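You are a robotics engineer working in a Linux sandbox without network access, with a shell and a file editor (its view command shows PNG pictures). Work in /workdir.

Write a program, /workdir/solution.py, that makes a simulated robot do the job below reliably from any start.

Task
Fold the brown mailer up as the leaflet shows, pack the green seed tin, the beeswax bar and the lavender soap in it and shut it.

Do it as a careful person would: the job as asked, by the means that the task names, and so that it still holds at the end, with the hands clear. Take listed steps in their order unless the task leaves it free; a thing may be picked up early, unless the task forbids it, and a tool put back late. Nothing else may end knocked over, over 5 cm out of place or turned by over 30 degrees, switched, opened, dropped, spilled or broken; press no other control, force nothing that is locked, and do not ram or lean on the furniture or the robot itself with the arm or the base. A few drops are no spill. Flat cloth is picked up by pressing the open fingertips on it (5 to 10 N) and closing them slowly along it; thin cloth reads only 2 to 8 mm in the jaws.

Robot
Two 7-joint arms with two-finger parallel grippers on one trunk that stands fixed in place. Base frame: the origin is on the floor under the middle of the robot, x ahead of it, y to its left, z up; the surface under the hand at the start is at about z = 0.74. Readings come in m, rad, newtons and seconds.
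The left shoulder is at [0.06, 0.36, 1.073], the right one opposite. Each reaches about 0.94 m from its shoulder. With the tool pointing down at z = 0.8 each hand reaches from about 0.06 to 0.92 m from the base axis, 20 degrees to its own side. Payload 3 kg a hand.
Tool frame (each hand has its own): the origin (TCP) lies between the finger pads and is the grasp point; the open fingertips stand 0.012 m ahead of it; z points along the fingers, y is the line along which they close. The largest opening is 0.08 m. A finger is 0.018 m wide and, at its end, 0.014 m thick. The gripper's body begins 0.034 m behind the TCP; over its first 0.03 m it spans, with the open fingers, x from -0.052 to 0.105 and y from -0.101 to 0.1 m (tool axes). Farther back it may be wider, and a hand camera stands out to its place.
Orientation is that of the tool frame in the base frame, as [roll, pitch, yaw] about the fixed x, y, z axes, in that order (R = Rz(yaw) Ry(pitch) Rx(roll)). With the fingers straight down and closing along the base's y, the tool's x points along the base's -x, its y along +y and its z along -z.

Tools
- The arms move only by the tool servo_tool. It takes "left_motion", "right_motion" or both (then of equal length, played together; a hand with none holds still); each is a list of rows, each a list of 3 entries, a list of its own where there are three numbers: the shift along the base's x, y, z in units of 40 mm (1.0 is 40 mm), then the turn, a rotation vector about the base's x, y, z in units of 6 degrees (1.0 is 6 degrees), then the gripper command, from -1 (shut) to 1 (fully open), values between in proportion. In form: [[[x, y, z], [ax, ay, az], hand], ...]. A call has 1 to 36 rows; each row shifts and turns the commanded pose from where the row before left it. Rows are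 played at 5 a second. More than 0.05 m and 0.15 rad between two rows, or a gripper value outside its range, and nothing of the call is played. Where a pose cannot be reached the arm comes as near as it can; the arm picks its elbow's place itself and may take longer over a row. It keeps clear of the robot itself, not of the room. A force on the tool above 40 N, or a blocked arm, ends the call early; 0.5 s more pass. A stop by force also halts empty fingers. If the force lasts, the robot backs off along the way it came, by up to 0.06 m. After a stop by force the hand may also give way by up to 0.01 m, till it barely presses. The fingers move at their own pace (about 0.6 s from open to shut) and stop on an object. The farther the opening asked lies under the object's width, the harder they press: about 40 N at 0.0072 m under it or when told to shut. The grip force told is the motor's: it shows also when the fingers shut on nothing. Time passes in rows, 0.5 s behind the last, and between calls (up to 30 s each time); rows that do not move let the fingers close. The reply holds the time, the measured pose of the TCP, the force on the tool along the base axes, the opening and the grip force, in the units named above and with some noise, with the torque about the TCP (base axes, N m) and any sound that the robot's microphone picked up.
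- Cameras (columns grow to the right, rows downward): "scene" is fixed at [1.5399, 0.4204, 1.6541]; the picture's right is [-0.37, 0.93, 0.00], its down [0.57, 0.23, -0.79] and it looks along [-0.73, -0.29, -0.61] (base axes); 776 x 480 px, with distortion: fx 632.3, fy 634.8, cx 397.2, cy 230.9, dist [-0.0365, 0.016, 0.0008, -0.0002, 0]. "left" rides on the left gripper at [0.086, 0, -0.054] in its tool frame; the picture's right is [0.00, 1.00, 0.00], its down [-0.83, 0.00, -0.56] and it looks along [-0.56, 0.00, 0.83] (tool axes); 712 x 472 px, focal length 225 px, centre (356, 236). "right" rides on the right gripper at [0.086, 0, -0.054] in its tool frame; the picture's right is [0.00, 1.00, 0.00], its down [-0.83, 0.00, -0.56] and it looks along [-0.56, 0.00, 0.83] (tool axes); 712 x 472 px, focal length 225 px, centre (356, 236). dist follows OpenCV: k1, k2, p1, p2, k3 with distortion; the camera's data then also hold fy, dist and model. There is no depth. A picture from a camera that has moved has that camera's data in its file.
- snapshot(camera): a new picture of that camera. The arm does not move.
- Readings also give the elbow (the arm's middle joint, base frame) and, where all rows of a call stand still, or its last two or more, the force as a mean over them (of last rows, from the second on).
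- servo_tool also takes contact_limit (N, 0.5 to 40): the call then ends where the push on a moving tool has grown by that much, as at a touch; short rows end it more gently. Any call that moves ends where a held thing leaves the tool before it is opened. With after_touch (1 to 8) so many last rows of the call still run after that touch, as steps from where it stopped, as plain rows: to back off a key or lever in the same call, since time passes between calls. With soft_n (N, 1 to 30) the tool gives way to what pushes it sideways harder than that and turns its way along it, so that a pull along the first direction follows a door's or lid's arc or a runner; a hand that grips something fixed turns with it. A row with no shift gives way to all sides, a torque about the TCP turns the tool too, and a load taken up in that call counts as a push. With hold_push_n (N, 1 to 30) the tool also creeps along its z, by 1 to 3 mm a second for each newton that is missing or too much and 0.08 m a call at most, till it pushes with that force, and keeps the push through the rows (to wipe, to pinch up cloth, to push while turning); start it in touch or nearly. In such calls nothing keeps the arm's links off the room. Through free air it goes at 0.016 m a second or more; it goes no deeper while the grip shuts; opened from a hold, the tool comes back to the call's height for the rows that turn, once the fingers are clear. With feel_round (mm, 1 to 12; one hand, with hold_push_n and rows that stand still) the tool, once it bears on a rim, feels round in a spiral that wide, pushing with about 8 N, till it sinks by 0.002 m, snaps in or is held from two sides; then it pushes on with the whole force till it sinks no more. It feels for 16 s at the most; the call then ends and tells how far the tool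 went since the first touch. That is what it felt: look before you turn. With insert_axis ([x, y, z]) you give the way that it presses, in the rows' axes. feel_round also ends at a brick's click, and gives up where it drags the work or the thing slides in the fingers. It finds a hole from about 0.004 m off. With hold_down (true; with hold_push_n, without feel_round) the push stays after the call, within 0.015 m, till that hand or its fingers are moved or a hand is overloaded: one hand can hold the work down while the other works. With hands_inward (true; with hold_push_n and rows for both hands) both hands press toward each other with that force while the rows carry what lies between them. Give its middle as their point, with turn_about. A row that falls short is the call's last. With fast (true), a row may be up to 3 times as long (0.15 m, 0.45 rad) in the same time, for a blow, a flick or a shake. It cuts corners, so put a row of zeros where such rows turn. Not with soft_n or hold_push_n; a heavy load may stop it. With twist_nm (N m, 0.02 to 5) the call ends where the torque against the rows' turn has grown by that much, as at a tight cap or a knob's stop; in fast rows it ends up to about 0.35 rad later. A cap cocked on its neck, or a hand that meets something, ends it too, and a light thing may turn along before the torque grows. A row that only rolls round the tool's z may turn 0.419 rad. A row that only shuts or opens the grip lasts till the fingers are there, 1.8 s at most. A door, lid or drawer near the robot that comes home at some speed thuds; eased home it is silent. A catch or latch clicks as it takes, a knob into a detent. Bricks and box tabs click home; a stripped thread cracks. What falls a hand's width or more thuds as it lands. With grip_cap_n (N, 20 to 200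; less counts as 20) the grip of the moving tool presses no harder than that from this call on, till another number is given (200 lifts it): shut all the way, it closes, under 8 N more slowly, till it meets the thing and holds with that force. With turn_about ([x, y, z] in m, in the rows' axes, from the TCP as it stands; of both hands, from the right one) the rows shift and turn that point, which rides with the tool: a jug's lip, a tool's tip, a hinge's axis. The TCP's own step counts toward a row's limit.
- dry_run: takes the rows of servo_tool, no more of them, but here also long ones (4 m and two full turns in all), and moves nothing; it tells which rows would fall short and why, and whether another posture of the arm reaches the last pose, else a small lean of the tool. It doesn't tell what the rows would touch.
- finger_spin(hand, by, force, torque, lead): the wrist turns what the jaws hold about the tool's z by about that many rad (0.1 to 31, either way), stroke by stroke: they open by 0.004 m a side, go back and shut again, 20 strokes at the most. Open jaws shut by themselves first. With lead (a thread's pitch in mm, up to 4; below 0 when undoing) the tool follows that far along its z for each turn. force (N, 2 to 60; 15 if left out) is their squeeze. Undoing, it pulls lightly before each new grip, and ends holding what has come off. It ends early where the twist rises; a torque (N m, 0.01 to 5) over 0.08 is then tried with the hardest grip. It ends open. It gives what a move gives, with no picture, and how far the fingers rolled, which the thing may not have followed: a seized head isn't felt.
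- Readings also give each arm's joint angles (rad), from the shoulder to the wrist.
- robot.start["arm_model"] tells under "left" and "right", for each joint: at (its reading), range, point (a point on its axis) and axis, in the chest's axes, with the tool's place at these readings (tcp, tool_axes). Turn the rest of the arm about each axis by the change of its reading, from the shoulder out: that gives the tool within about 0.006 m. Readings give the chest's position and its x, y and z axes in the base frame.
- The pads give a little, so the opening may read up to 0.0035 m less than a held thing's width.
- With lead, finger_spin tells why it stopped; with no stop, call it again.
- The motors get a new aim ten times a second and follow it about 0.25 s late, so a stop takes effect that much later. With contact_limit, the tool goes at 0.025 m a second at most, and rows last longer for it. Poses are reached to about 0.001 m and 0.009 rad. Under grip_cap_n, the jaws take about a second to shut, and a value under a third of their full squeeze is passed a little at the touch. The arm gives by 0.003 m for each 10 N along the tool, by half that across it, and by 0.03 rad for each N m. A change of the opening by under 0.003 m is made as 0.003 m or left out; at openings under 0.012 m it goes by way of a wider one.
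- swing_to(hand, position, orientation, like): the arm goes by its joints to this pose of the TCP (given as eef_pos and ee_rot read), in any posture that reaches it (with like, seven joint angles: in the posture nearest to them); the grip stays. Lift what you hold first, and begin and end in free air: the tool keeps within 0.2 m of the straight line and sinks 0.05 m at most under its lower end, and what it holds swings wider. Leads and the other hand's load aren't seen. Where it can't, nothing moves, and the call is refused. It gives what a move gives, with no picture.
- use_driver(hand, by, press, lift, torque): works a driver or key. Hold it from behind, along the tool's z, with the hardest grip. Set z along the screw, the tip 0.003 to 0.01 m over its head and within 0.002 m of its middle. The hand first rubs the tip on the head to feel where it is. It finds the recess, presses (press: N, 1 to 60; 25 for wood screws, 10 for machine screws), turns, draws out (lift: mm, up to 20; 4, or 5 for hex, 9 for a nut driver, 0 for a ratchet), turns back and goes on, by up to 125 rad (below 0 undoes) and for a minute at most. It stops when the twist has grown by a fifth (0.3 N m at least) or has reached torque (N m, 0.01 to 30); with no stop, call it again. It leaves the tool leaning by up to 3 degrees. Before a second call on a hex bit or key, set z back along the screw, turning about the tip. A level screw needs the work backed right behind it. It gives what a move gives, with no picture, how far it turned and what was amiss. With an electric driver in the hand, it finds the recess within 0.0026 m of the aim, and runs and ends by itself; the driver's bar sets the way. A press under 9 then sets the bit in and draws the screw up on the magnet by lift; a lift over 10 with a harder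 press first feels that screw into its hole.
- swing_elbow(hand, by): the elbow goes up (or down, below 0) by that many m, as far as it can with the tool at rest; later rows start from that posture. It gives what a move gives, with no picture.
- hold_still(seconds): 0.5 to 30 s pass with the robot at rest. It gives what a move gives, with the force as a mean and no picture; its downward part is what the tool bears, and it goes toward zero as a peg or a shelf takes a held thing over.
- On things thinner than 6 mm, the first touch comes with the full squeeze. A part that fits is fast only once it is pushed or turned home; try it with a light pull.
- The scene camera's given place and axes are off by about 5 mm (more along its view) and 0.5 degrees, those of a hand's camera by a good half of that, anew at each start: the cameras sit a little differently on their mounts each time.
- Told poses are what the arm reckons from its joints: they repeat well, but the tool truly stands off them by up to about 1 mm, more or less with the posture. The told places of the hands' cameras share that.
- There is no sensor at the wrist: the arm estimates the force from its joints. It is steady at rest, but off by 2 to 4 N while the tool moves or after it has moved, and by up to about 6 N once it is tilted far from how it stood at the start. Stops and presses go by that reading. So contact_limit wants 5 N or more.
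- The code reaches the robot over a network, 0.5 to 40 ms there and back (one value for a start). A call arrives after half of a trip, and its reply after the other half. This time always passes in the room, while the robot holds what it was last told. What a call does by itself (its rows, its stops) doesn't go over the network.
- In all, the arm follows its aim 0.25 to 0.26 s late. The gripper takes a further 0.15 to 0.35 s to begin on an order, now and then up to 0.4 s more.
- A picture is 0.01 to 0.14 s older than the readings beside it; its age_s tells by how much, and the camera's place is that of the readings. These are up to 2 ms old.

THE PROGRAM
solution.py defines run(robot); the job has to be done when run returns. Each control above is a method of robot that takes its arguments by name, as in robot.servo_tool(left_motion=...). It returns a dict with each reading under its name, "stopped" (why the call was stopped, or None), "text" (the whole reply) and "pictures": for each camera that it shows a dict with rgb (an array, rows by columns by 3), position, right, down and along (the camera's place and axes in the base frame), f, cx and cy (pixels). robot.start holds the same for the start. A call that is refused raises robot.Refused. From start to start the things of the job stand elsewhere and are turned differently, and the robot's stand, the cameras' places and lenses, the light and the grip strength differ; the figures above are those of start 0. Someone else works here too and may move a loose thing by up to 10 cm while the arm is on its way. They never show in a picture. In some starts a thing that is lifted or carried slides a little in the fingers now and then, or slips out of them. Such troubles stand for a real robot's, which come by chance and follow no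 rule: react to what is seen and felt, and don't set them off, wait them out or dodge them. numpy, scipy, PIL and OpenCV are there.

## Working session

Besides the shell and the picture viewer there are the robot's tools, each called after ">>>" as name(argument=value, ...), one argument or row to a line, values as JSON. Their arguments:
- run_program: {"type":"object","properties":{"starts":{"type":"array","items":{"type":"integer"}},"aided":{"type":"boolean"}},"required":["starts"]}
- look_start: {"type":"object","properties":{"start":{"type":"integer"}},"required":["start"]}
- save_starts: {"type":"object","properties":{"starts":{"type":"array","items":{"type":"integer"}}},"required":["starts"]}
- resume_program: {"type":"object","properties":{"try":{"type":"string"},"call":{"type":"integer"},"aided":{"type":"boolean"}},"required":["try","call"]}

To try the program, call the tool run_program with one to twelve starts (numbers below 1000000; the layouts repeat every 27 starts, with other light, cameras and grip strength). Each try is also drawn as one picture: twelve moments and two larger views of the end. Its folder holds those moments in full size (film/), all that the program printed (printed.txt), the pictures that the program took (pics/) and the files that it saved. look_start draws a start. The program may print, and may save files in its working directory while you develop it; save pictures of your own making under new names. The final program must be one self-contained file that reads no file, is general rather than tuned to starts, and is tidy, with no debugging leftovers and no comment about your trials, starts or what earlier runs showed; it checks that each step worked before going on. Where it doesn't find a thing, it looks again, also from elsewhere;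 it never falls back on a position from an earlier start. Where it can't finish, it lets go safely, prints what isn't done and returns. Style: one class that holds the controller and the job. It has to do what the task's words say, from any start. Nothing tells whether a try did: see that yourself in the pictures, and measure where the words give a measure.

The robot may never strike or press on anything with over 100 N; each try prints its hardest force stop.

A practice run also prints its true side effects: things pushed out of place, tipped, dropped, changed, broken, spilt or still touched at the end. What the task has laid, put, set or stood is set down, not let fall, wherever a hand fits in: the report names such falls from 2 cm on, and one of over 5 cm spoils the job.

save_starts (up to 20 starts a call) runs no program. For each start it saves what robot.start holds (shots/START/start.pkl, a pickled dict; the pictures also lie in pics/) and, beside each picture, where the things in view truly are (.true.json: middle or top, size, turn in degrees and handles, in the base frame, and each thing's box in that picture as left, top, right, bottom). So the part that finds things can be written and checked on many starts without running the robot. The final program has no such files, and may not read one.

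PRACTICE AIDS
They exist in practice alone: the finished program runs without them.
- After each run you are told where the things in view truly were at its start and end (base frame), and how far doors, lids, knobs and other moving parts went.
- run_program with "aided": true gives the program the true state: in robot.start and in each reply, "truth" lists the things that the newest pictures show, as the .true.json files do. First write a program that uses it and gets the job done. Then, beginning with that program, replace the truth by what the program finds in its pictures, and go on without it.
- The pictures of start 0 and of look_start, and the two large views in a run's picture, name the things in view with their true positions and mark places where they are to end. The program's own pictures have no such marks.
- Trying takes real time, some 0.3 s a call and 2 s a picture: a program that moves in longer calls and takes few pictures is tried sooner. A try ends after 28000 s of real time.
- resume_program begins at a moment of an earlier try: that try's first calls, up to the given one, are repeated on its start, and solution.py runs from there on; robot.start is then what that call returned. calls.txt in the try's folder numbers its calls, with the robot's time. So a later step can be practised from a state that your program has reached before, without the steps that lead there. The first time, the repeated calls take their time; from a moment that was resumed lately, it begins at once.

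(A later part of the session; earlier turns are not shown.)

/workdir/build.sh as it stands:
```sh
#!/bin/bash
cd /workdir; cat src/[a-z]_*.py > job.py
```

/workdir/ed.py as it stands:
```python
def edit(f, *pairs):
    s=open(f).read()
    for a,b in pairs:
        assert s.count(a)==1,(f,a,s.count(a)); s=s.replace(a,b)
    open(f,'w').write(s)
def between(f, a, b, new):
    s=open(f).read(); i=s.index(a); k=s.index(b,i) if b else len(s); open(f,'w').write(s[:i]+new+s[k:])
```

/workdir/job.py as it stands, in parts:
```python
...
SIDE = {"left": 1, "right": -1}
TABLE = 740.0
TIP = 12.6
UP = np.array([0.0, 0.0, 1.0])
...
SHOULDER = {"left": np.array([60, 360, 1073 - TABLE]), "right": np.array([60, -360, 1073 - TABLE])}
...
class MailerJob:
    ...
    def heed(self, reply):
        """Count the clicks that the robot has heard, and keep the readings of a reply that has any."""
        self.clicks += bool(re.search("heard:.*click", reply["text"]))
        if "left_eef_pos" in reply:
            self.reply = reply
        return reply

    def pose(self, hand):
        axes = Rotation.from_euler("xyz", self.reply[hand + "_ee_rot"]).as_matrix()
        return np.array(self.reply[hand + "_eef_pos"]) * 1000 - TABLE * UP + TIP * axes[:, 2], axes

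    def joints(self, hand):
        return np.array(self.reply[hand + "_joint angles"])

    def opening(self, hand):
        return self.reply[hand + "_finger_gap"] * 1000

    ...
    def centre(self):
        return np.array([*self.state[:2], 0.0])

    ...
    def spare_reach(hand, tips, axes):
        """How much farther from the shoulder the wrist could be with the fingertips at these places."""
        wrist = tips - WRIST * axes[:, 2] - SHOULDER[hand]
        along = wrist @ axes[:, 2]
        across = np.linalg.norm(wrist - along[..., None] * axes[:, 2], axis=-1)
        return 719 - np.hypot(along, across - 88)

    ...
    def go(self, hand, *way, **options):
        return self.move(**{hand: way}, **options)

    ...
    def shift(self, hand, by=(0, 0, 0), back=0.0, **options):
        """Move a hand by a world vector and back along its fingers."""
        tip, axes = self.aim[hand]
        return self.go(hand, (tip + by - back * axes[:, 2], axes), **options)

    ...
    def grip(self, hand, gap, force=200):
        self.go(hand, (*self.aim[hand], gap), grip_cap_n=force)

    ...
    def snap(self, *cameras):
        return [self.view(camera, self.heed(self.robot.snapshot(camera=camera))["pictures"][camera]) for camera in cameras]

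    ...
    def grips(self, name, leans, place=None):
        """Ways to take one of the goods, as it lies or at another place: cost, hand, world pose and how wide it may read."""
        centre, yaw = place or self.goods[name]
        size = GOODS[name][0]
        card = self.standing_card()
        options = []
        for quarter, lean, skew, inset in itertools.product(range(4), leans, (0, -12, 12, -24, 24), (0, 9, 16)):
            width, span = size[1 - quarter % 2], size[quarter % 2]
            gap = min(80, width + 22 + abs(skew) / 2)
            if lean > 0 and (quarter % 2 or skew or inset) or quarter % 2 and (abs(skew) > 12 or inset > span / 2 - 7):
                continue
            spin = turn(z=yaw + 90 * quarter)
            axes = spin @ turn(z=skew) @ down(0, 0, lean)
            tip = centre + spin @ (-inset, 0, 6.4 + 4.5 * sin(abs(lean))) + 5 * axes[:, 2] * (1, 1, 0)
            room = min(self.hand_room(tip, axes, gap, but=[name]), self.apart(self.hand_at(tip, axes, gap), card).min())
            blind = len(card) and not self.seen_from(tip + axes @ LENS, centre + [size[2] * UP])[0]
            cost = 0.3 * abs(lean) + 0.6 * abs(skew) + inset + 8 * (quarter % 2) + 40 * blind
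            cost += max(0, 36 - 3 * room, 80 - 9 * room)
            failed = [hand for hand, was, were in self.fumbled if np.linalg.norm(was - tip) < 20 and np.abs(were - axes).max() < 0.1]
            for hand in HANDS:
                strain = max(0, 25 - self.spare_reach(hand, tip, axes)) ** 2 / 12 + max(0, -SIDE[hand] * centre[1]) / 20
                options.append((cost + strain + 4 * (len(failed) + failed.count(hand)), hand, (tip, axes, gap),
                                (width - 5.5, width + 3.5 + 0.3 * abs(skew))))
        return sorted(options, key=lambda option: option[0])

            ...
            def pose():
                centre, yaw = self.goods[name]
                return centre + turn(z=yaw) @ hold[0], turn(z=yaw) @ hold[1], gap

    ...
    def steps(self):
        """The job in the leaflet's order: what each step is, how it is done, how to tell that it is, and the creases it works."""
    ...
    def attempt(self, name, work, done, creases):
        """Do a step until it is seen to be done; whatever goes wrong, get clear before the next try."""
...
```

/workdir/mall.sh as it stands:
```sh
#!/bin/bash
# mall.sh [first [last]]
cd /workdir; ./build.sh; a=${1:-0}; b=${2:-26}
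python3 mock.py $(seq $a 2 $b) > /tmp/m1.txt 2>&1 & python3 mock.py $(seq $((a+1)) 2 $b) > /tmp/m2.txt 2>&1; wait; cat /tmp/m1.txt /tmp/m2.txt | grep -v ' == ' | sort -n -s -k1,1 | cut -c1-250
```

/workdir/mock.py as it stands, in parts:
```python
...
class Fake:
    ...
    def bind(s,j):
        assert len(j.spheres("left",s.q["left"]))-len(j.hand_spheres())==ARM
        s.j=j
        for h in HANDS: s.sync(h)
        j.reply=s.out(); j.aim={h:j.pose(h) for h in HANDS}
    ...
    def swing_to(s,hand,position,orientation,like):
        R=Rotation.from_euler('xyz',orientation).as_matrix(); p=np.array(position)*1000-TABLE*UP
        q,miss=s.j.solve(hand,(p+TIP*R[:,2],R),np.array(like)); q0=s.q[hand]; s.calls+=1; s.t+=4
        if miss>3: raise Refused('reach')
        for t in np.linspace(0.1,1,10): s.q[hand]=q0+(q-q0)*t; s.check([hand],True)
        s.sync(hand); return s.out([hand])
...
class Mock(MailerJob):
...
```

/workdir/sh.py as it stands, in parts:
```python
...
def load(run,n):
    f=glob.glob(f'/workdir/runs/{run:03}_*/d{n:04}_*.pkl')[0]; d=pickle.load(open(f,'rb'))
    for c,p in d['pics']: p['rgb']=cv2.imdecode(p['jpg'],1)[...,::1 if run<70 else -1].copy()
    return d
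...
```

View /tmp/inside_106.png

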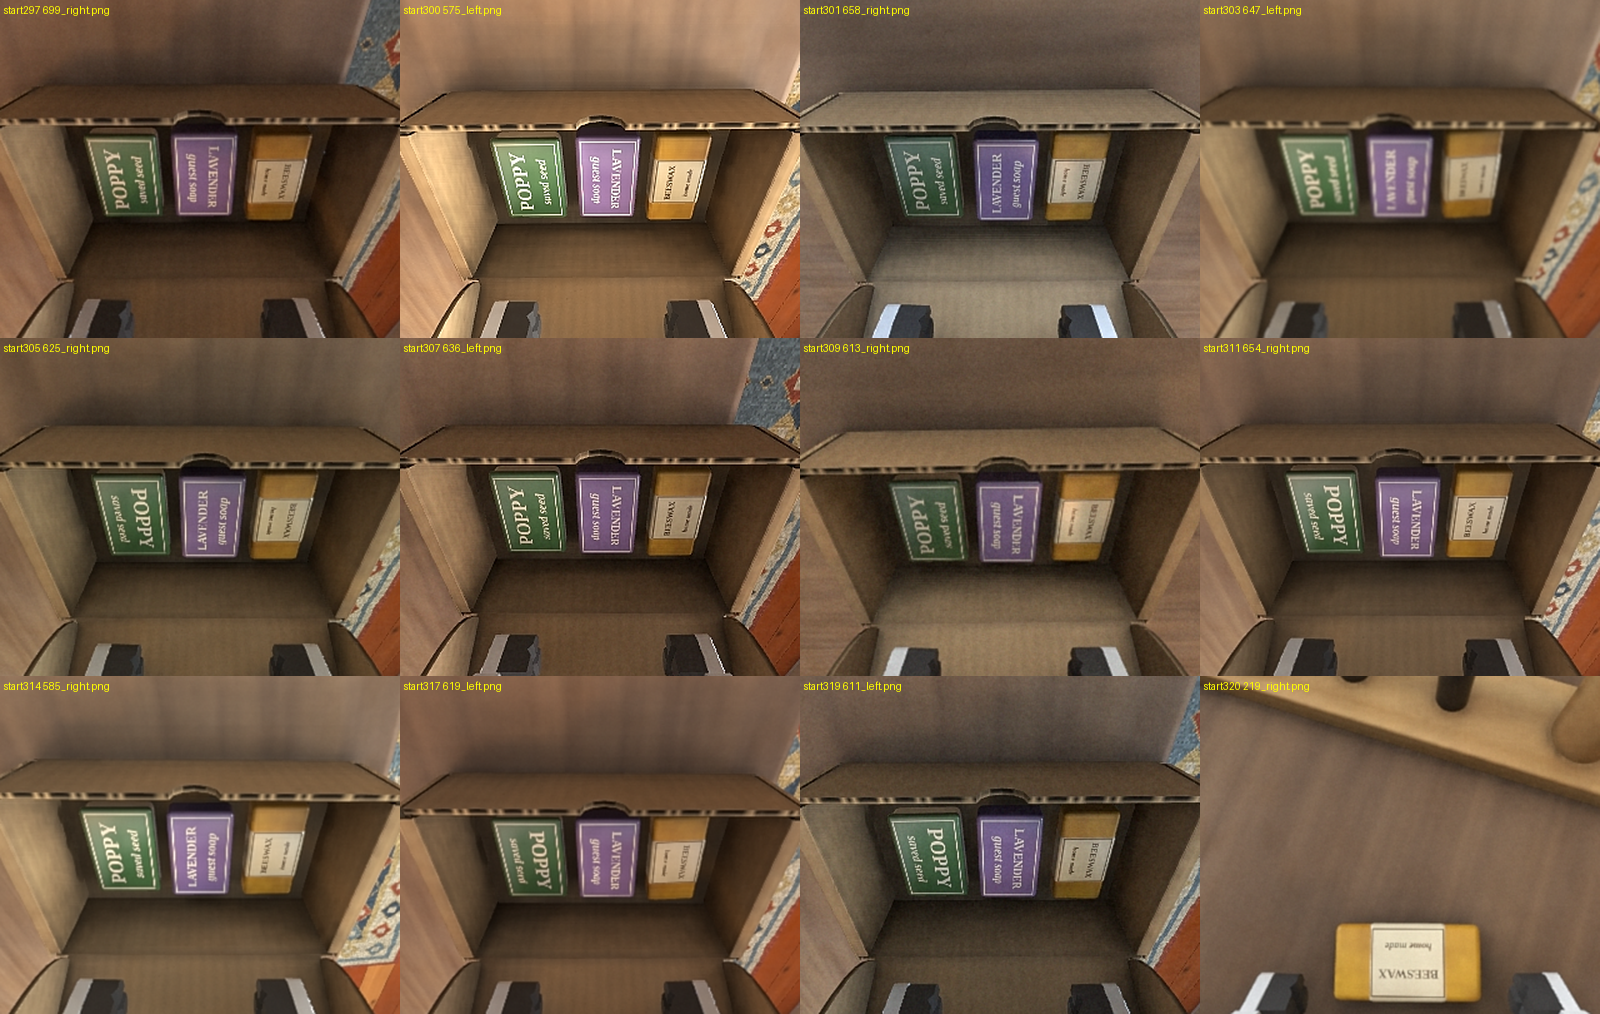

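View /tmp/ends_106.png

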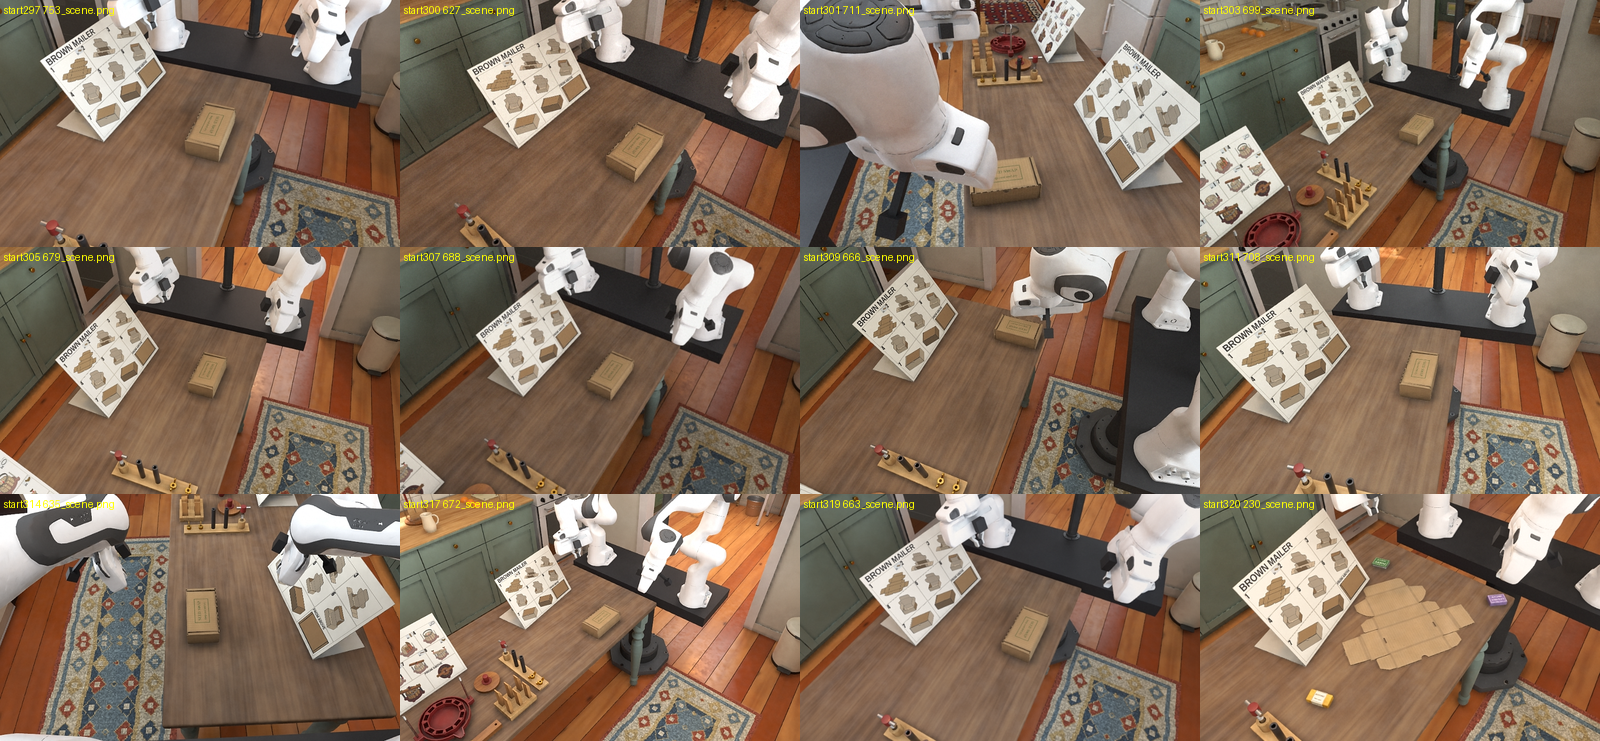

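```bash
cd /workdir && cat job.py > solution.py && cat >> solution.py <<'E'


def run(robot):
    np.set_printoptions(precision=1, suppress=True)
    j = MailerJob(robot); h = "right"; j.gap[h] = 80
    def say(tag):
        tip = j.pose(h)[0]; print(tag, tip, "r %.1f" % np.linalg.norm((tip - SHOULDER[h])[:2]), "spare %.1f" % j.spare_reach(h, *j.pose(h)), "q4 %.2f" % j.joints(h)[3], "gap %.1f" % j.opening(h),
              [l[:220] for l in j.reply["text"].split("\n") if "reach" in l], [t["centre"] for t in j.reply.get("truth", []) if t["name"] == "beeswax bar"])
    say("start"); tip, axes = j.pose(h); goal = np.array([*tip[:2], 9.4])
    for k in range(3):
        try: j.go(h, (goal, axes), step=6, contact_limit=8)
        except ValueError as e: print(e)
        say("servo")
    out = (goal - SHOULDER[h]) * (1, 1, 0); out /= np.linalg.norm(out)
    for back in (0, 2, 4, 6, 8, 10):
        try:
            j.heed(robot.swing_to(hand=h, position=((goal - back * out - TIP * axes[:, 2] + TABLE * UP) / 1000).tolist(), orientation=Rotation.from_matrix(axes).as_euler("xyz").tolist(), like=j.joints(h).tolist()))
            say(f"swing {back}"); break
        except robot.Refused as e: print(back, str(e)[:150])
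    j.aim[h] = j.pose(h); j.snap(h)
    for name, act in (("grip", lambda: j.grip(h, 0, 20)), ("drag", lambda: j.shift(h, -50 * out, step=6)), ("open", lambda: j.grip(h, 80))):
        try: act()
        except Exception as e: print(e)
        say(name); j.snap(h)
E
```

```text
(no output)
```

>>> resume_program(
  try="106_start320",
  call=83,
  aided=true,
)

```text
start 320: the program ran to its end; ended at 133 s after 14 calls; force stops 0; side effects: none; picture: runs/107_start320/film.png
truly, at the start (base frame, m): brown mailer middle [0.608, -0.101, 0.741], turned 150.0 degrees; green seed tin middle [0.825, -0.032, 0.748], turned -104.0 degrees; brown mailer inside top [0.606, -0.105, 0.743], turned 150.0 degrees; beeswax bar middle [0.899, -0.126, 0.748], turned 107.0 degrees; lavender soap middle [0.357, 0.044, 0.749], turned -45.0 degrees; brown mailer tuck flap middle [0.489, -0.303, 0.741], turned to -0.0 degrees (shut 90.0, open 0.0); brown mailer lid middle [0.527, -0.239, 0.741], turned to -0.0 degrees (shut 90.0, open 0.0); brown mailer right lid wing middle [0.438, -0.187, 0.741], turned to 0.0 degrees (shut 90.0, open 0.0); brown mailer left lid wing middle [0.616, -0.291, 0.741], turned to 0.0 degrees (shut 90.0, open 0.0); brown mailer back wall middle [0.567, -0.171, 0.741], turned to -0.0 degrees (shut 90.0, open 0.0); mailer leaflet middle [0.716, -0.417, 0.873], turned -166.0 degrees; brown mailer right back ear middle [0.471, -0.112, 0.741], turned to 0.0 degrees (shut 90.0, open 0.0); brown mailer left back ear middle [0.665, -0.226, 0.741], turned to 0.0 degrees (shut 90.0, open 0.0); brown mailer right front ear middle [0.551, 0.024, 0.741], turned to -0.0 degrees (shut 90.0, open 0.0); brown mailer right outer wall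 middle [0.503, -0.039, 0.741], turned to -0.0 degrees (shut 90.0, open 0.0); brown mailer left outer wall middle [0.714, -0.163, 0.741], turned to -0.0 degrees (shut 90.0, open 0.0)
truly, at the end (base frame, m): brown mailer middle [0.608, -0.101, 0.741], turned 150.0 degrees; green seed tin middle [0.396, -0.394, 0.748], turned -74.0 degrees; brown mailer inside top [0.606, -0.105, 0.743], turned 150.0 degrees; beeswax bar middle [0.899, -0.172, 0.748], turned 108.0 degrees; lavender soap middle [0.313, 0.062, 0.749], turned -45.0 degrees; brown mailer left inner wall middle [0.769, -0.196, 0.742], turned to -0.0 degrees (shut 90.0, open 0.0); brown mailer left wall top middle [0.742, -0.18, 0.742], turned to -0.0 degrees (shut 90.0, open 0.0); brown mailer left front ear middle [0.745, -0.09, 0.742], turned to 0.0 degrees (shut 90.0, open 0.0); brown mailer left outer wall middle [0.714, -0.163, 0.742], turned to 0.0 degrees (shut 90.0, open 0.0); black spacer tube middle [1.085, -0.14, 0.802], turned 180.0 degrees; fittings board middle [1.085, -0.1, 0.765], turned 180.0 degrees; brown mailer left back ear middle [0.665, -0.226, 0.742], turned to 0.0 degrees (shut 90.0, open 0.0); press spindle middle [1.085, -0.21, 0.806], turned -90.0 degrees; black spacer tube middle [1.085, -0.085, 0.802], turned 180.0 degrees; brass wing nut middle [1.085, -0.03, 0.764], turned 180.0 degrees; brown mailer front wall middle [0.649, -0.032, 0.742], turned to 0.0 degrees (shut 90.0, open 0.0)
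truly, parts that move: brown mailer tuck flap turns from 90 (shut) to 0 (open) degrees: -0 at the start, -0 to -0 on the way, -0 at the end; brown mailer lid turns from 90 (shut) to 0 (open) degrees: -0 at the start, -0 to -0 on the way, -0 at the end; brown mailer right lid wing turns from 90 (shut) to 0 (open) degrees: 0 at the start, 0 to 0 on the way, -0 at the end; brown mailer left lid wing turns from 90 (shut) to 0 (open) degrees: 0 at the start, 0 to 0 on the way, 0 at the end; brown mailer back wall turns from 90 (shut) to 0 (open) degrees: -0 at the start, -0 to -0 on the way, 0 at the end; brown mailer right back ear turns from 90 (shut) to 0 (open) degrees: 0 at the start, 0 to 0 on the way, -0 at the end; brown mailer left back ear turns from 90 (shut) to 0 (open) degrees: 0 at the start, 0 to 0 on the way, 0 at the end; brown mailer right front ear turns from 90 (shut) to 0 (open) degrees: -0 at the start, -0 to -0 on the way, 0 at the end
start [ 941.9 -162.8   32.9] r 903.7 spare -0.0 q4 0.41 gap 80.1 [] [[0.948, -0.162, 0.748]]
a pose is out of reach
servo [ 940.9 -163.6   28. ] r 902.5 spare -0.1 q4 0.48 gap 80.1 ['right hand out of reach, approached as far as the arm can: row 2 (row 2: the arm is stretched; short by 0.007 m and 0.0 rad)'] [[0.948, -0.162, 0.748]]
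a pose is out of reach
servo [ 939.8 -164.    23.7] r 901.4 spare -0.2 q4 0.47 gap 80.1 ['right hand out of reach, approached as far as the arm can: row 2 (row 2: the arm is stretched; short by 0.005 m and 0.0 rad)'] [[0.948, -0.162, 0.748]]
a pose is out of reach
servo [ 938.5 -164.    19.1] r 900.1 spare -0.3 q4 0.49 gap 80.1 ['right hand out of reach, approached as far as the arm can: row 2 (row 2: the arm is stretched; short by 0.006 m and 0.0 rad)'] [[0.948, -0.162, 0.748]]
0 it found no way there; nothing moved
2 it found no way there; nothing moved
4 it found no way there; nothing moved
swing 6 [ 935.1 -164.     9.2] r 896.7 spare -0.1 q4 0.52 gap 80.1 [] [[0.948, -0.162, 0.748]]
grip [ 935.2 -164.2    9.6] r 896.8 spare 0.0 q4 0.52 gap 65.4 [] [[0.948, -0.161, 0.749]]
drag [ 886.6 -175.5    9.6] r 846.9 spare 47.4 q4 1.20 gap 65.4 [] [[0.899, -0.172, 0.749]]
open [ 886.6 -175.4    9.6] r 846.9 spare 47.4 q4 1.20 gap 80.1 [] [[0.899, -0.172, 0.748]]
```

```bash
cd /workdir && cp solution.py /tmp/exp_reach.py && cp bak/solution_105.py solution.py
```

```text
(no output)
```

```bash
cd /workdir && cat > /tmp/e4.py <<'E'
from ed import *
edit('src/e_goods.py',
('''                strain = max(0, 25 - self.spare_reach(hand, tip, axes)) ** 2 / 12 + max(0, -SIDE[hand] * centre[1]) / 20
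                options.append((cost + strain + 4 * (len(failed) + failed.count(hand)), hand, (tip, axes, gap),
''','''                spare, outward = self.spare_reach(hand, tip, axes), (tip - SHOULDER[hand]) * (1, 1, 0)
                strain = max(0, 25 - spare) ** 2 / 12 + max(0, -SIDE[hand] * centre[1]) / 20
                # An arm at full stretch takes the thing by its near end.
                short = np.clip(1 - spare, 0, 14 * (lean < 0)) * outward / np.linalg.norm(outward)
                options.append((cost + strain + 4 * (len(failed) + failed.count(hand)), hand, (tip - short, axes, gap),
'''))
E
PYTHONPATH=.:$PYTHONPATH python3 /tmp/e4.py && ./build.sh && cat > /tmp/far.py <<'E'
from mock import *
import job; job.print=lambda *a:None; Fake.trace=(); Fake.step=''
for c,y in (((948,-162),108),((955,-162),12),((946,-162),60),((935,-120),85)):
    r=Fake(pickle.load(open('shots/23/start.pkl','rb'))); j=Mock(r); j.n=23; j.var=0; j.looks=0; j.verbose=False; r.bind(j)
    st=list(j.steps()); j.attempt(*st[0]); j.goods['beeswax bar']=np.array([*c,0.]),y
    g=j.grips('beeswax bar',(0,-15,-28,-36,-42))[0]; print(c,y,round(g[0]),g[1],g[2][0],'spare %.1f'%j.spare_reach(g[1],*g[2][:2]),g[3])
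    j.verbose=True; j.attempt(*st[1])
E
PYTHONPATH=.:$PYTHONPATH python3 /tmp/far.py | cut -c1-200; timeout 480 ./mall.sh 2>&1 | grep -v "limb=1[0-9]\[Lbulge-Rbulge [a-z_:0-9]*\]$"; cat /tmp/m1.txt /tmp/m2.txt | grep -c " == "; cp job.py solution.py && python3 -c "import solution" && cp solution.py bak/solution_108.py && cp -r src bak/src_108
```

```text
(948, -162) 108 115 right [ 935. -165.    9.] spare 0.6 (60.5, 69.5)
23 making room            [ 608. -101.  150.] c57 6s 
(955, -162) 12 112 right [ 935. -166.    9.] spare 0.6 (28.5, 37.5)
23 making room            [ 608. -101.  150.] c57 5s 
(946, -162) 60 135 right [ 932. -176.    9.] spare 0.6 (28.5, 44.7)
23 making room            [ 608. -101.  150.] c57 6s miss=-10[pick:1089<stow:1139<clear_table:1134]
(935, -120) 85 114 right [ 923. -121.    9.] spare 0.7 (60.5, 73.1)
23 making room            [ 608. -101.  150.] c55 6s 
 4 standing both walls up [660.  19.  -0.] c31 1s room=3[fold_walls:1603]
27
```

```bash
cd /workdir && cmp solution.py bak/solution_108.py && echo same && wc solution.py && python3 -c "import ast;ast.parse(open('solution.py').read())" && diff bak/solution_105.py solution.py
```

```text
same
  1944  13173 107658 solution.py
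1052,1053c1052,1056
<                 strain = max(0, 25 - self.spare_reach(hand, tip, axes)) ** 2 / 12 + max(0, -SIDE[hand] * centre[1]) / 20
<                 options.append((cost + strain + 4 * (len(failed) + failed.count(hand)), hand, (tip, axes, gap),
---
>                 spare, outward = self.spare_reach(hand, tip, axes), (tip - SHOULDER[hand]) * (1, 1, 0)
>                 strain = max(0, 25 - spare) ** 2 / 12 + max(0, -SIDE[hand] * centre[1]) / 20
>                 # An arm at full stretch takes the thing by its near end.
>                 short = np.clip(1 - spare, 0, 14 * (lean < 0)) * outward / np.linalg.norm(outward)
>                 options.append((cost + strain + 4 * (len(failed) + failed.count(hand)), hand, (tip - short, axes, gap),
```

>>> run_program(
  starts=[320,325,326,329,331,333,337,339,340,342,345,350],
)

```text
start 320: the program ran to its end; ended at 1182 s after 685 calls; force stops 2, the hardest at 40 N; side effects: none; picture: runs/108_start320/film.png
truly, at the start (base frame, m): brown mailer middle [0.608, -0.101, 0.741], turned 150.0 degrees; green seed tin middle [0.825, -0.032, 0.748], turned -104.0 degrees; brown mailer inside top [0.606, -0.105, 0.743], turned 150.0 degrees; beeswax bar middle [0.899, -0.126, 0.748], turned 107.0 degrees; lavender soap middle [0.357, 0.044, 0.749], turned -45.0 degrees; brown mailer tuck flap middle [0.489, -0.303, 0.741], turned to -0.0 degrees (shut 90.0, open 0.0); brown mailer lid middle [0.527, -0.239, 0.741], turned to -0.0 degrees (shut 90.0, open 0.0); brown mailer right lid wing middle [0.438, -0.187, 0.741], turned to 0.0 degrees (shut 90.0, open 0.0); brown mailer left lid wing middle [0.616, -0.291, 0.741], turned to 0.0 degrees (shut 90.0, open 0.0); brown mailer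 back wall middle [0.567, -0.171, 0.741], turned to -0.0 degrees (shut 90.0, open 0.0); mailer leaflet middle [0.716, -0.417, 0.873], turned -166.0 degrees; brown mailer right back ear middle [0.471, -0.112, 0.741], turned to 0.0 degrees (shut 90.0, open 0.0); brown mailer left back ear middle [0.665, -0.226, 0.741], turned to 0.0 degrees (shut 90.0, open 0.0); brown mailer right front ear middle [0.551, 0.024, 0.741], turned to -0.0 degrees (shut 90.0, open 0.0); brown mailer right outer wall middle [0.503, -0.039, 0.741], turned to -0.0 degrees (shut 90.0, open 0.0); brown mailer left outer wall middle [0.714, -0.163, 0.741], turned to -0.0 degrees (shut 90.0, open 0.0)
truly, at the end (base frame, m): brown mailer middle [0.56, -0.015, 0.741], turned -1.0 degrees; brown mailer left wall top middle [0.47, -0.014, 0.8], turned to 89.9 degrees (shut 90.0, open 0.0); brown mailer back wall middle [0.561, 0.037, 0.771], turned to 90.2 degrees (shut 90.0, open 0.0); brown mailer lid middle [0.56, -0.013, 0.798], turned to 91.5 degrees (shut 90.0, open 0.0); brown mailer front wall middle [0.559, -0.066, 0.77], turned to 89.2 degrees (shut 90.0, open 0.0); brown mailer tuck flap middle [0.559, -0.063, 0.771], turned to 88.0 degrees (shut 90.0, open 0.0); brown mailer left inner wall middle [0.474, -0.014, 0.771], turned to 89.4 degrees (shut 90.0, open 0.0); brown mailer left outer wall middle [0.466, -0.013, 0.771], turned to 89.5 degrees (shut 90.0, open 0.0); brown mailer right wall top middle [0.65, -0.016, 0.799], turned to 92.3 degrees (shut 90.0, open 0.0); mailer leaflet middle [0.716, -0.417, 0.873], turned -166.0 degrees; brown mailer right lid wing middle [0.641, -0.014, 0.777], turned to 93.5 degrees (shut 90.0, open 0.0); brown mailer right inner wall middle [0.646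, -0.015, 0.771], turned to 87.0 degrees (shut 90.0, open 0.0); brown mailer right outer wall middle [0.654, -0.016, 0.771], turned to 89.5 degrees (shut 90.0, open 0.0)
truly, parts that move: brown mailer tuck flap turns from 90 (shut) to 0 (open) degrees: -0 at the start, -0.6 to 114.7 on the way, 88 at the end; brown mailer lid turns from 90 (shut) to 0 (open) degrees: -0 at the start, -49.8 to 91.5 on the way, 91.5 at the end; brown mailer right lid wing turns from 90 (shut) to 0 (open) degrees: 0 at the start, -0.6 to 156.9 on the way, 93.5 at the end; brown mailer left lid wing turns from 90 (shut) to 0 (open) degrees: 0 at the start, -0.2 to 159.7 on the way, 94.9 at the end; brown mailer back wall turns from 90 (shut) to 0 (open) degrees: -0 at the start, -0 to 150.5 on the way, 90.2 at the end; brown mailer right back ear turns from 90 (shut) to 0 (open) degrees: 0 at the start, -38.1 to 164.1 on the way, 89.5 at the end; brown mailer left back ear turns from 90 (shut) to 0 (open) degrees: 0 at the start, -38.1 to 160.6 on the way, 89.5 at the end; brown mailer right front ear turns from 90 (shut) to 0 (open) degrees: -0 at the start, -27.8 to 164.4 on the way, 89.4 at the end
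The mailer is folded, packed and shut.

start 325: the program ran to its end; ended at 1184 s after 697 calls; force stops 0; side effects: none; picture: runs/108_start325/film.png
truly, at the start (base frame, m): brown mailer middle [0.607, -0.03, 0.741], turned 135.0 degrees; green seed tin middle [0.809, 0.01, 0.748], turned -3.0 degrees; brown mailer inside top [0.604, -0.033, 0.743], turned 135.0 degrees; beeswax bar middle [0.854, -0.142, 0.748], turned -111.0 degrees; lavender soap middle [0.304, -0.028, 0.749], turned 96.0 degrees; mailer leaflet middle [0.632, -0.379, 0.873], turned 176.0 degrees; brown mailer right front ear middle [0.583, 0.106, 0.741], turned to -0.0 degrees (shut 90.0, open 0.0); brown mailer left lid wing middle [0.567, -0.216, 0.741], turned to 0.0 degrees (shut 90.0, open 0.0); brown mailer right wall top middle [0.497, 0.08, 0.741], turned to -0.0 degrees (shut 90.0, open 0.0); brown mailer right outer wall middle [0.52, 0.057, 0.741], turned to -0.0 degrees (shut 90.0, open 0.0); brown mailer right inner wall middle [0.475, 0.102, 0.741], turned to -0.0 degrees (shut 90.0, open 0.0); brown mailer tuck flap middle [0.441, -0.196, 0.741], turned to -0.0 degrees (shut 90.0, open 0.0); brown mailer front wall middle [0.664, 0.027, 0.741], turned to 0.0 degrees (shut 90.0, open 0.0); brown mailer lid middle [0.494, -0.143, 0.741], turned to -0.0 degrees (shut 90.0, open 0.0); brown mailer right back ear middle [0.472, -0.006, 0.741], turned to 0.0 degrees (shut 90.0, open 0.0); brown mailer left back ear middle [0.631, -0.165, 0.741], turned to 0.0 degrees (shut 90.0, open 0.0)
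truly, at the end (base frame, m): brown mailer middle [0.56, 0.028, 0.741], turned 0.0 degrees; brown mailer left wall top middle [0.47, 0.029, 0.799], turned to 91.0 degrees (shut 90.0, open 0.0); brown mailer back wall middle [0.561, 0.079, 0.771], turned to 90.8 degrees (shut 90.0, open 0.0); mailer leaflet middle [0.632, -0.379, 0.873], turned 176.0 degrees; brown mailer lid middle [0.56, 0.029, 0.797], turned to 91.5 degrees (shut 90.0, open 0.0); brown mailer front wall middle [0.56, -0.024, 0.77], turned to 89.4 degrees (shut 90.0, open 0.0); brown mailer left inner wall middle [0.474, 0.029, 0.771], turned to 88.3 degrees (shut 90.0, open 0.0); brown mailer left outer wall middle [0.467, 0.029, 0.771], turned to 89.5 degrees (shut 90.0, open 0.0); brown mailer right wall top middle [0.65, 0.027, 0.8], turned to 88.9 degrees (shut 90.0, open 0.0); brown mailer right lid wing middle [0.641, 0.029, 0.776], turned to 93.5 degrees (shut 90.0, open 0.0); brown mailer right inner wall middle [0.647, 0.027, 0.771], turned to 90.3 degrees (shut 90.0, open 0.0); brown mailer right outer wall middle [0.654, 0.027, 0.771], turned to 89.5 degrees (shut 90.0, open 0.0)
truly, parts that move: brown mailer right front ear turns from 90 (shut) to 0 (open) degrees: -0 at the start, -19.7 to 161 on the way, 89.5 at the end; brown mailer left lid wing turns from 90 (shut) to 0 (open) degrees: 0 at the start, -0.1 to 160.5 on the way, 95.7 at the end; brown mailer right wall top turns from 90 (shut) to 0 (open) degrees: -0 at the start, -0.1 to 98.9 on the way, 88.9 at the end; brown mailer right outer wall turns from 90 (shut) to 0 (open) degrees: -0 at the start, -0 to 90.6 on the way, 89.5 at the end; brown mailer right inner wall turns from 90 (shut) to 0 (open) degrees: -0 at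 the start, -0 to 108.8 on the way, 90.3 at the end; brown mailer tuck flap turns from 90 (shut) to 0 (open) degrees: -0 at the start, -1.4 to 116.4 on the way, 88 at the end; brown mailer front wall turns from 90 (shut) to 0 (open) degrees: 0 at the start, 0 to 145.1 on the way, 89.4 at the end; brown mailer lid turns from 90 (shut) to 0 (open) degrees: -0 at the start, -46.9 to 91.5 on the way, 91.5 at the end
locking the right wall: the right hand is held back
The mailer is folded, packed and shut.

start 326: the program ran to its end; ended at 1281 s after 743 calls; force stops 0; side effects: none; picture: runs/108_start326/film.png
truly, at the start (base frame, m): brown mailer middle [0.541, 0.109, 0.741], turned 174.0 degrees; green seed tin middle [0.789, -0.007, 0.748], turned -174.0 degrees; brown mailer inside top [0.54, 0.105, 0.743], turned 174.0 degrees; beeswax bar middle [0.888, 0.147, 0.748], turned 100.0 degrees; lavender soap middle [0.35, -0.038, 0.749], turned -101.0 degrees; mailer leaflet middle [0.503, -0.322, 0.873], turned -172.0 degrees; brown mailer left lid wing middle [0.626, -0.061, 0.741], turned to 0.0 degrees (shut 90.0, open 0.0); brown mailer tuck flap middle [0.515, -0.124, 0.741], turned to -0.0 degrees (shut 90.0, open 0.0); brown mailer lid middle [0.523, -0.049, 0.741], turned to -0.0 degrees (shut 90.0, open 0.0); brown mailer left back ear middle [0.644, 0.018, 0.741], turned to 0.0 degrees (shut 90.0, open 0.0); brown mailer right front ear middle [0.438, 0.2, 0.741], turned to -0.0 degrees (shut 90.0, open 0.0); brown mailer back wall middle [0.532, 0.029, 0.741], turned to -0.0 degrees (shut 90.0, open 0.0); brown mailer front wall middle [0.55, 0.189, 0.741], turned to 0.0 degrees (shut 90.0, open 0.0); brown mailer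 right lid wing middle [0.421, -0.038, 0.741], turned to 0.0 degrees (shut 90.0, open 0.0); brown mailer right outer wall middle [0.419, 0.123, 0.741], turned to -0.0 degrees (shut 90.0, open 0.0); brown mailer right wall top middle [0.387, 0.126, 0.741], turned to -0.0 degrees (shut 90.0, open 0.0)
truly, at the end (base frame, m): brown mailer middle [0.558, 0.1, 0.741], turned 0.0 degrees; mailer leaflet middle [0.503, -0.322, 0.873], turned -172.0 degrees; brown mailer left wall top middle [0.468, 0.1, 0.8], turned to 89.6 degrees (shut 90.0, open 0.0); brown mailer back wall middle [0.558, 0.151, 0.771], turned to 90.8 degrees (shut 90.0, open 0.0); brown mailer front wall middle [0.558, 0.049, 0.77], turned to 89.4 degrees (shut 90.0, open 0.0); brown mailer lid middle [0.558, 0.101, 0.797], turned to 91.5 degrees (shut 90.0, open 0.0); brown mailer left inner wall middle [0.471, 0.1, 0.771], turned to 89.7 degrees (shut 90.0, open 0.0); brown mailer left outer wall middle [0.464, 0.1, 0.771], turned to 89.5 degrees (shut 90.0, open 0.0); brown mailer right wall top middle [0.648, 0.1, 0.8], turned to 88.6 degrees (shut 90.0, open 0.0); brown mailer right lid wing middle [0.638, 0.102, 0.776], turned to 95.3 degrees (shut 90.0, open 0.0); brown mailer right inner wall middle [0.644, 0.1, 0.771], turned to 90.7 degrees (shut 90.0, open 0.0); brown mailer right outer wall middle [0.651, 0.1, 0.771], turned to 89.5 degrees (shut 90.0, open 0.0)
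truly, parts that move: brown mailer left lid wing turns from 90 (shut) to 0 (open) degrees: 0 at the start, 0 to 158.3 on the way, 92.8 at the end; brown mailer tuck flap turns from 90 (shut) to 0 (open) degrees: -0 at the start, -1.1 to 118.6 on the way, 88.1 at the end; brown mailer lid turns from 90 (shut) to 0 (open) degrees: -0 at the start, -47.8 to 91.5 on the way, 91.5 at the end; brown mailer left back ear turns from 90 (shut) to 0 (open) degrees: 0 at the start, -44.5 to 160.4 on the way, 89.5 at the end; brown mailer right front ear turns from 90 (shut) to 0 (open) degrees: -0 at the start, -18.9 to 161.2 on the way, 89.5 at the end; brown mailer back wall turns from 90 (shut) to 0 (open) degrees: -0 at the start, -0 to 152.2 on the way, 90.8 at the end; brown mailer front wall turns from 90 (shut) to 0 (open) degrees: 0 at the start, 0 to 144.8 on the way, 89.4 at the end; brown mailer right lid wing turns from 90 (shut) to 0 (open) degrees: 0 at the start, -1.2 to 160.1 on the way, 95.3 at the end
The mailer is folded, packed and shut.

start 329: the program ran to its end; ended at 1099 s after 657 calls; force stops 1, the hardest at 40 N; side effects: none; picture: runs/108_start329/film.png
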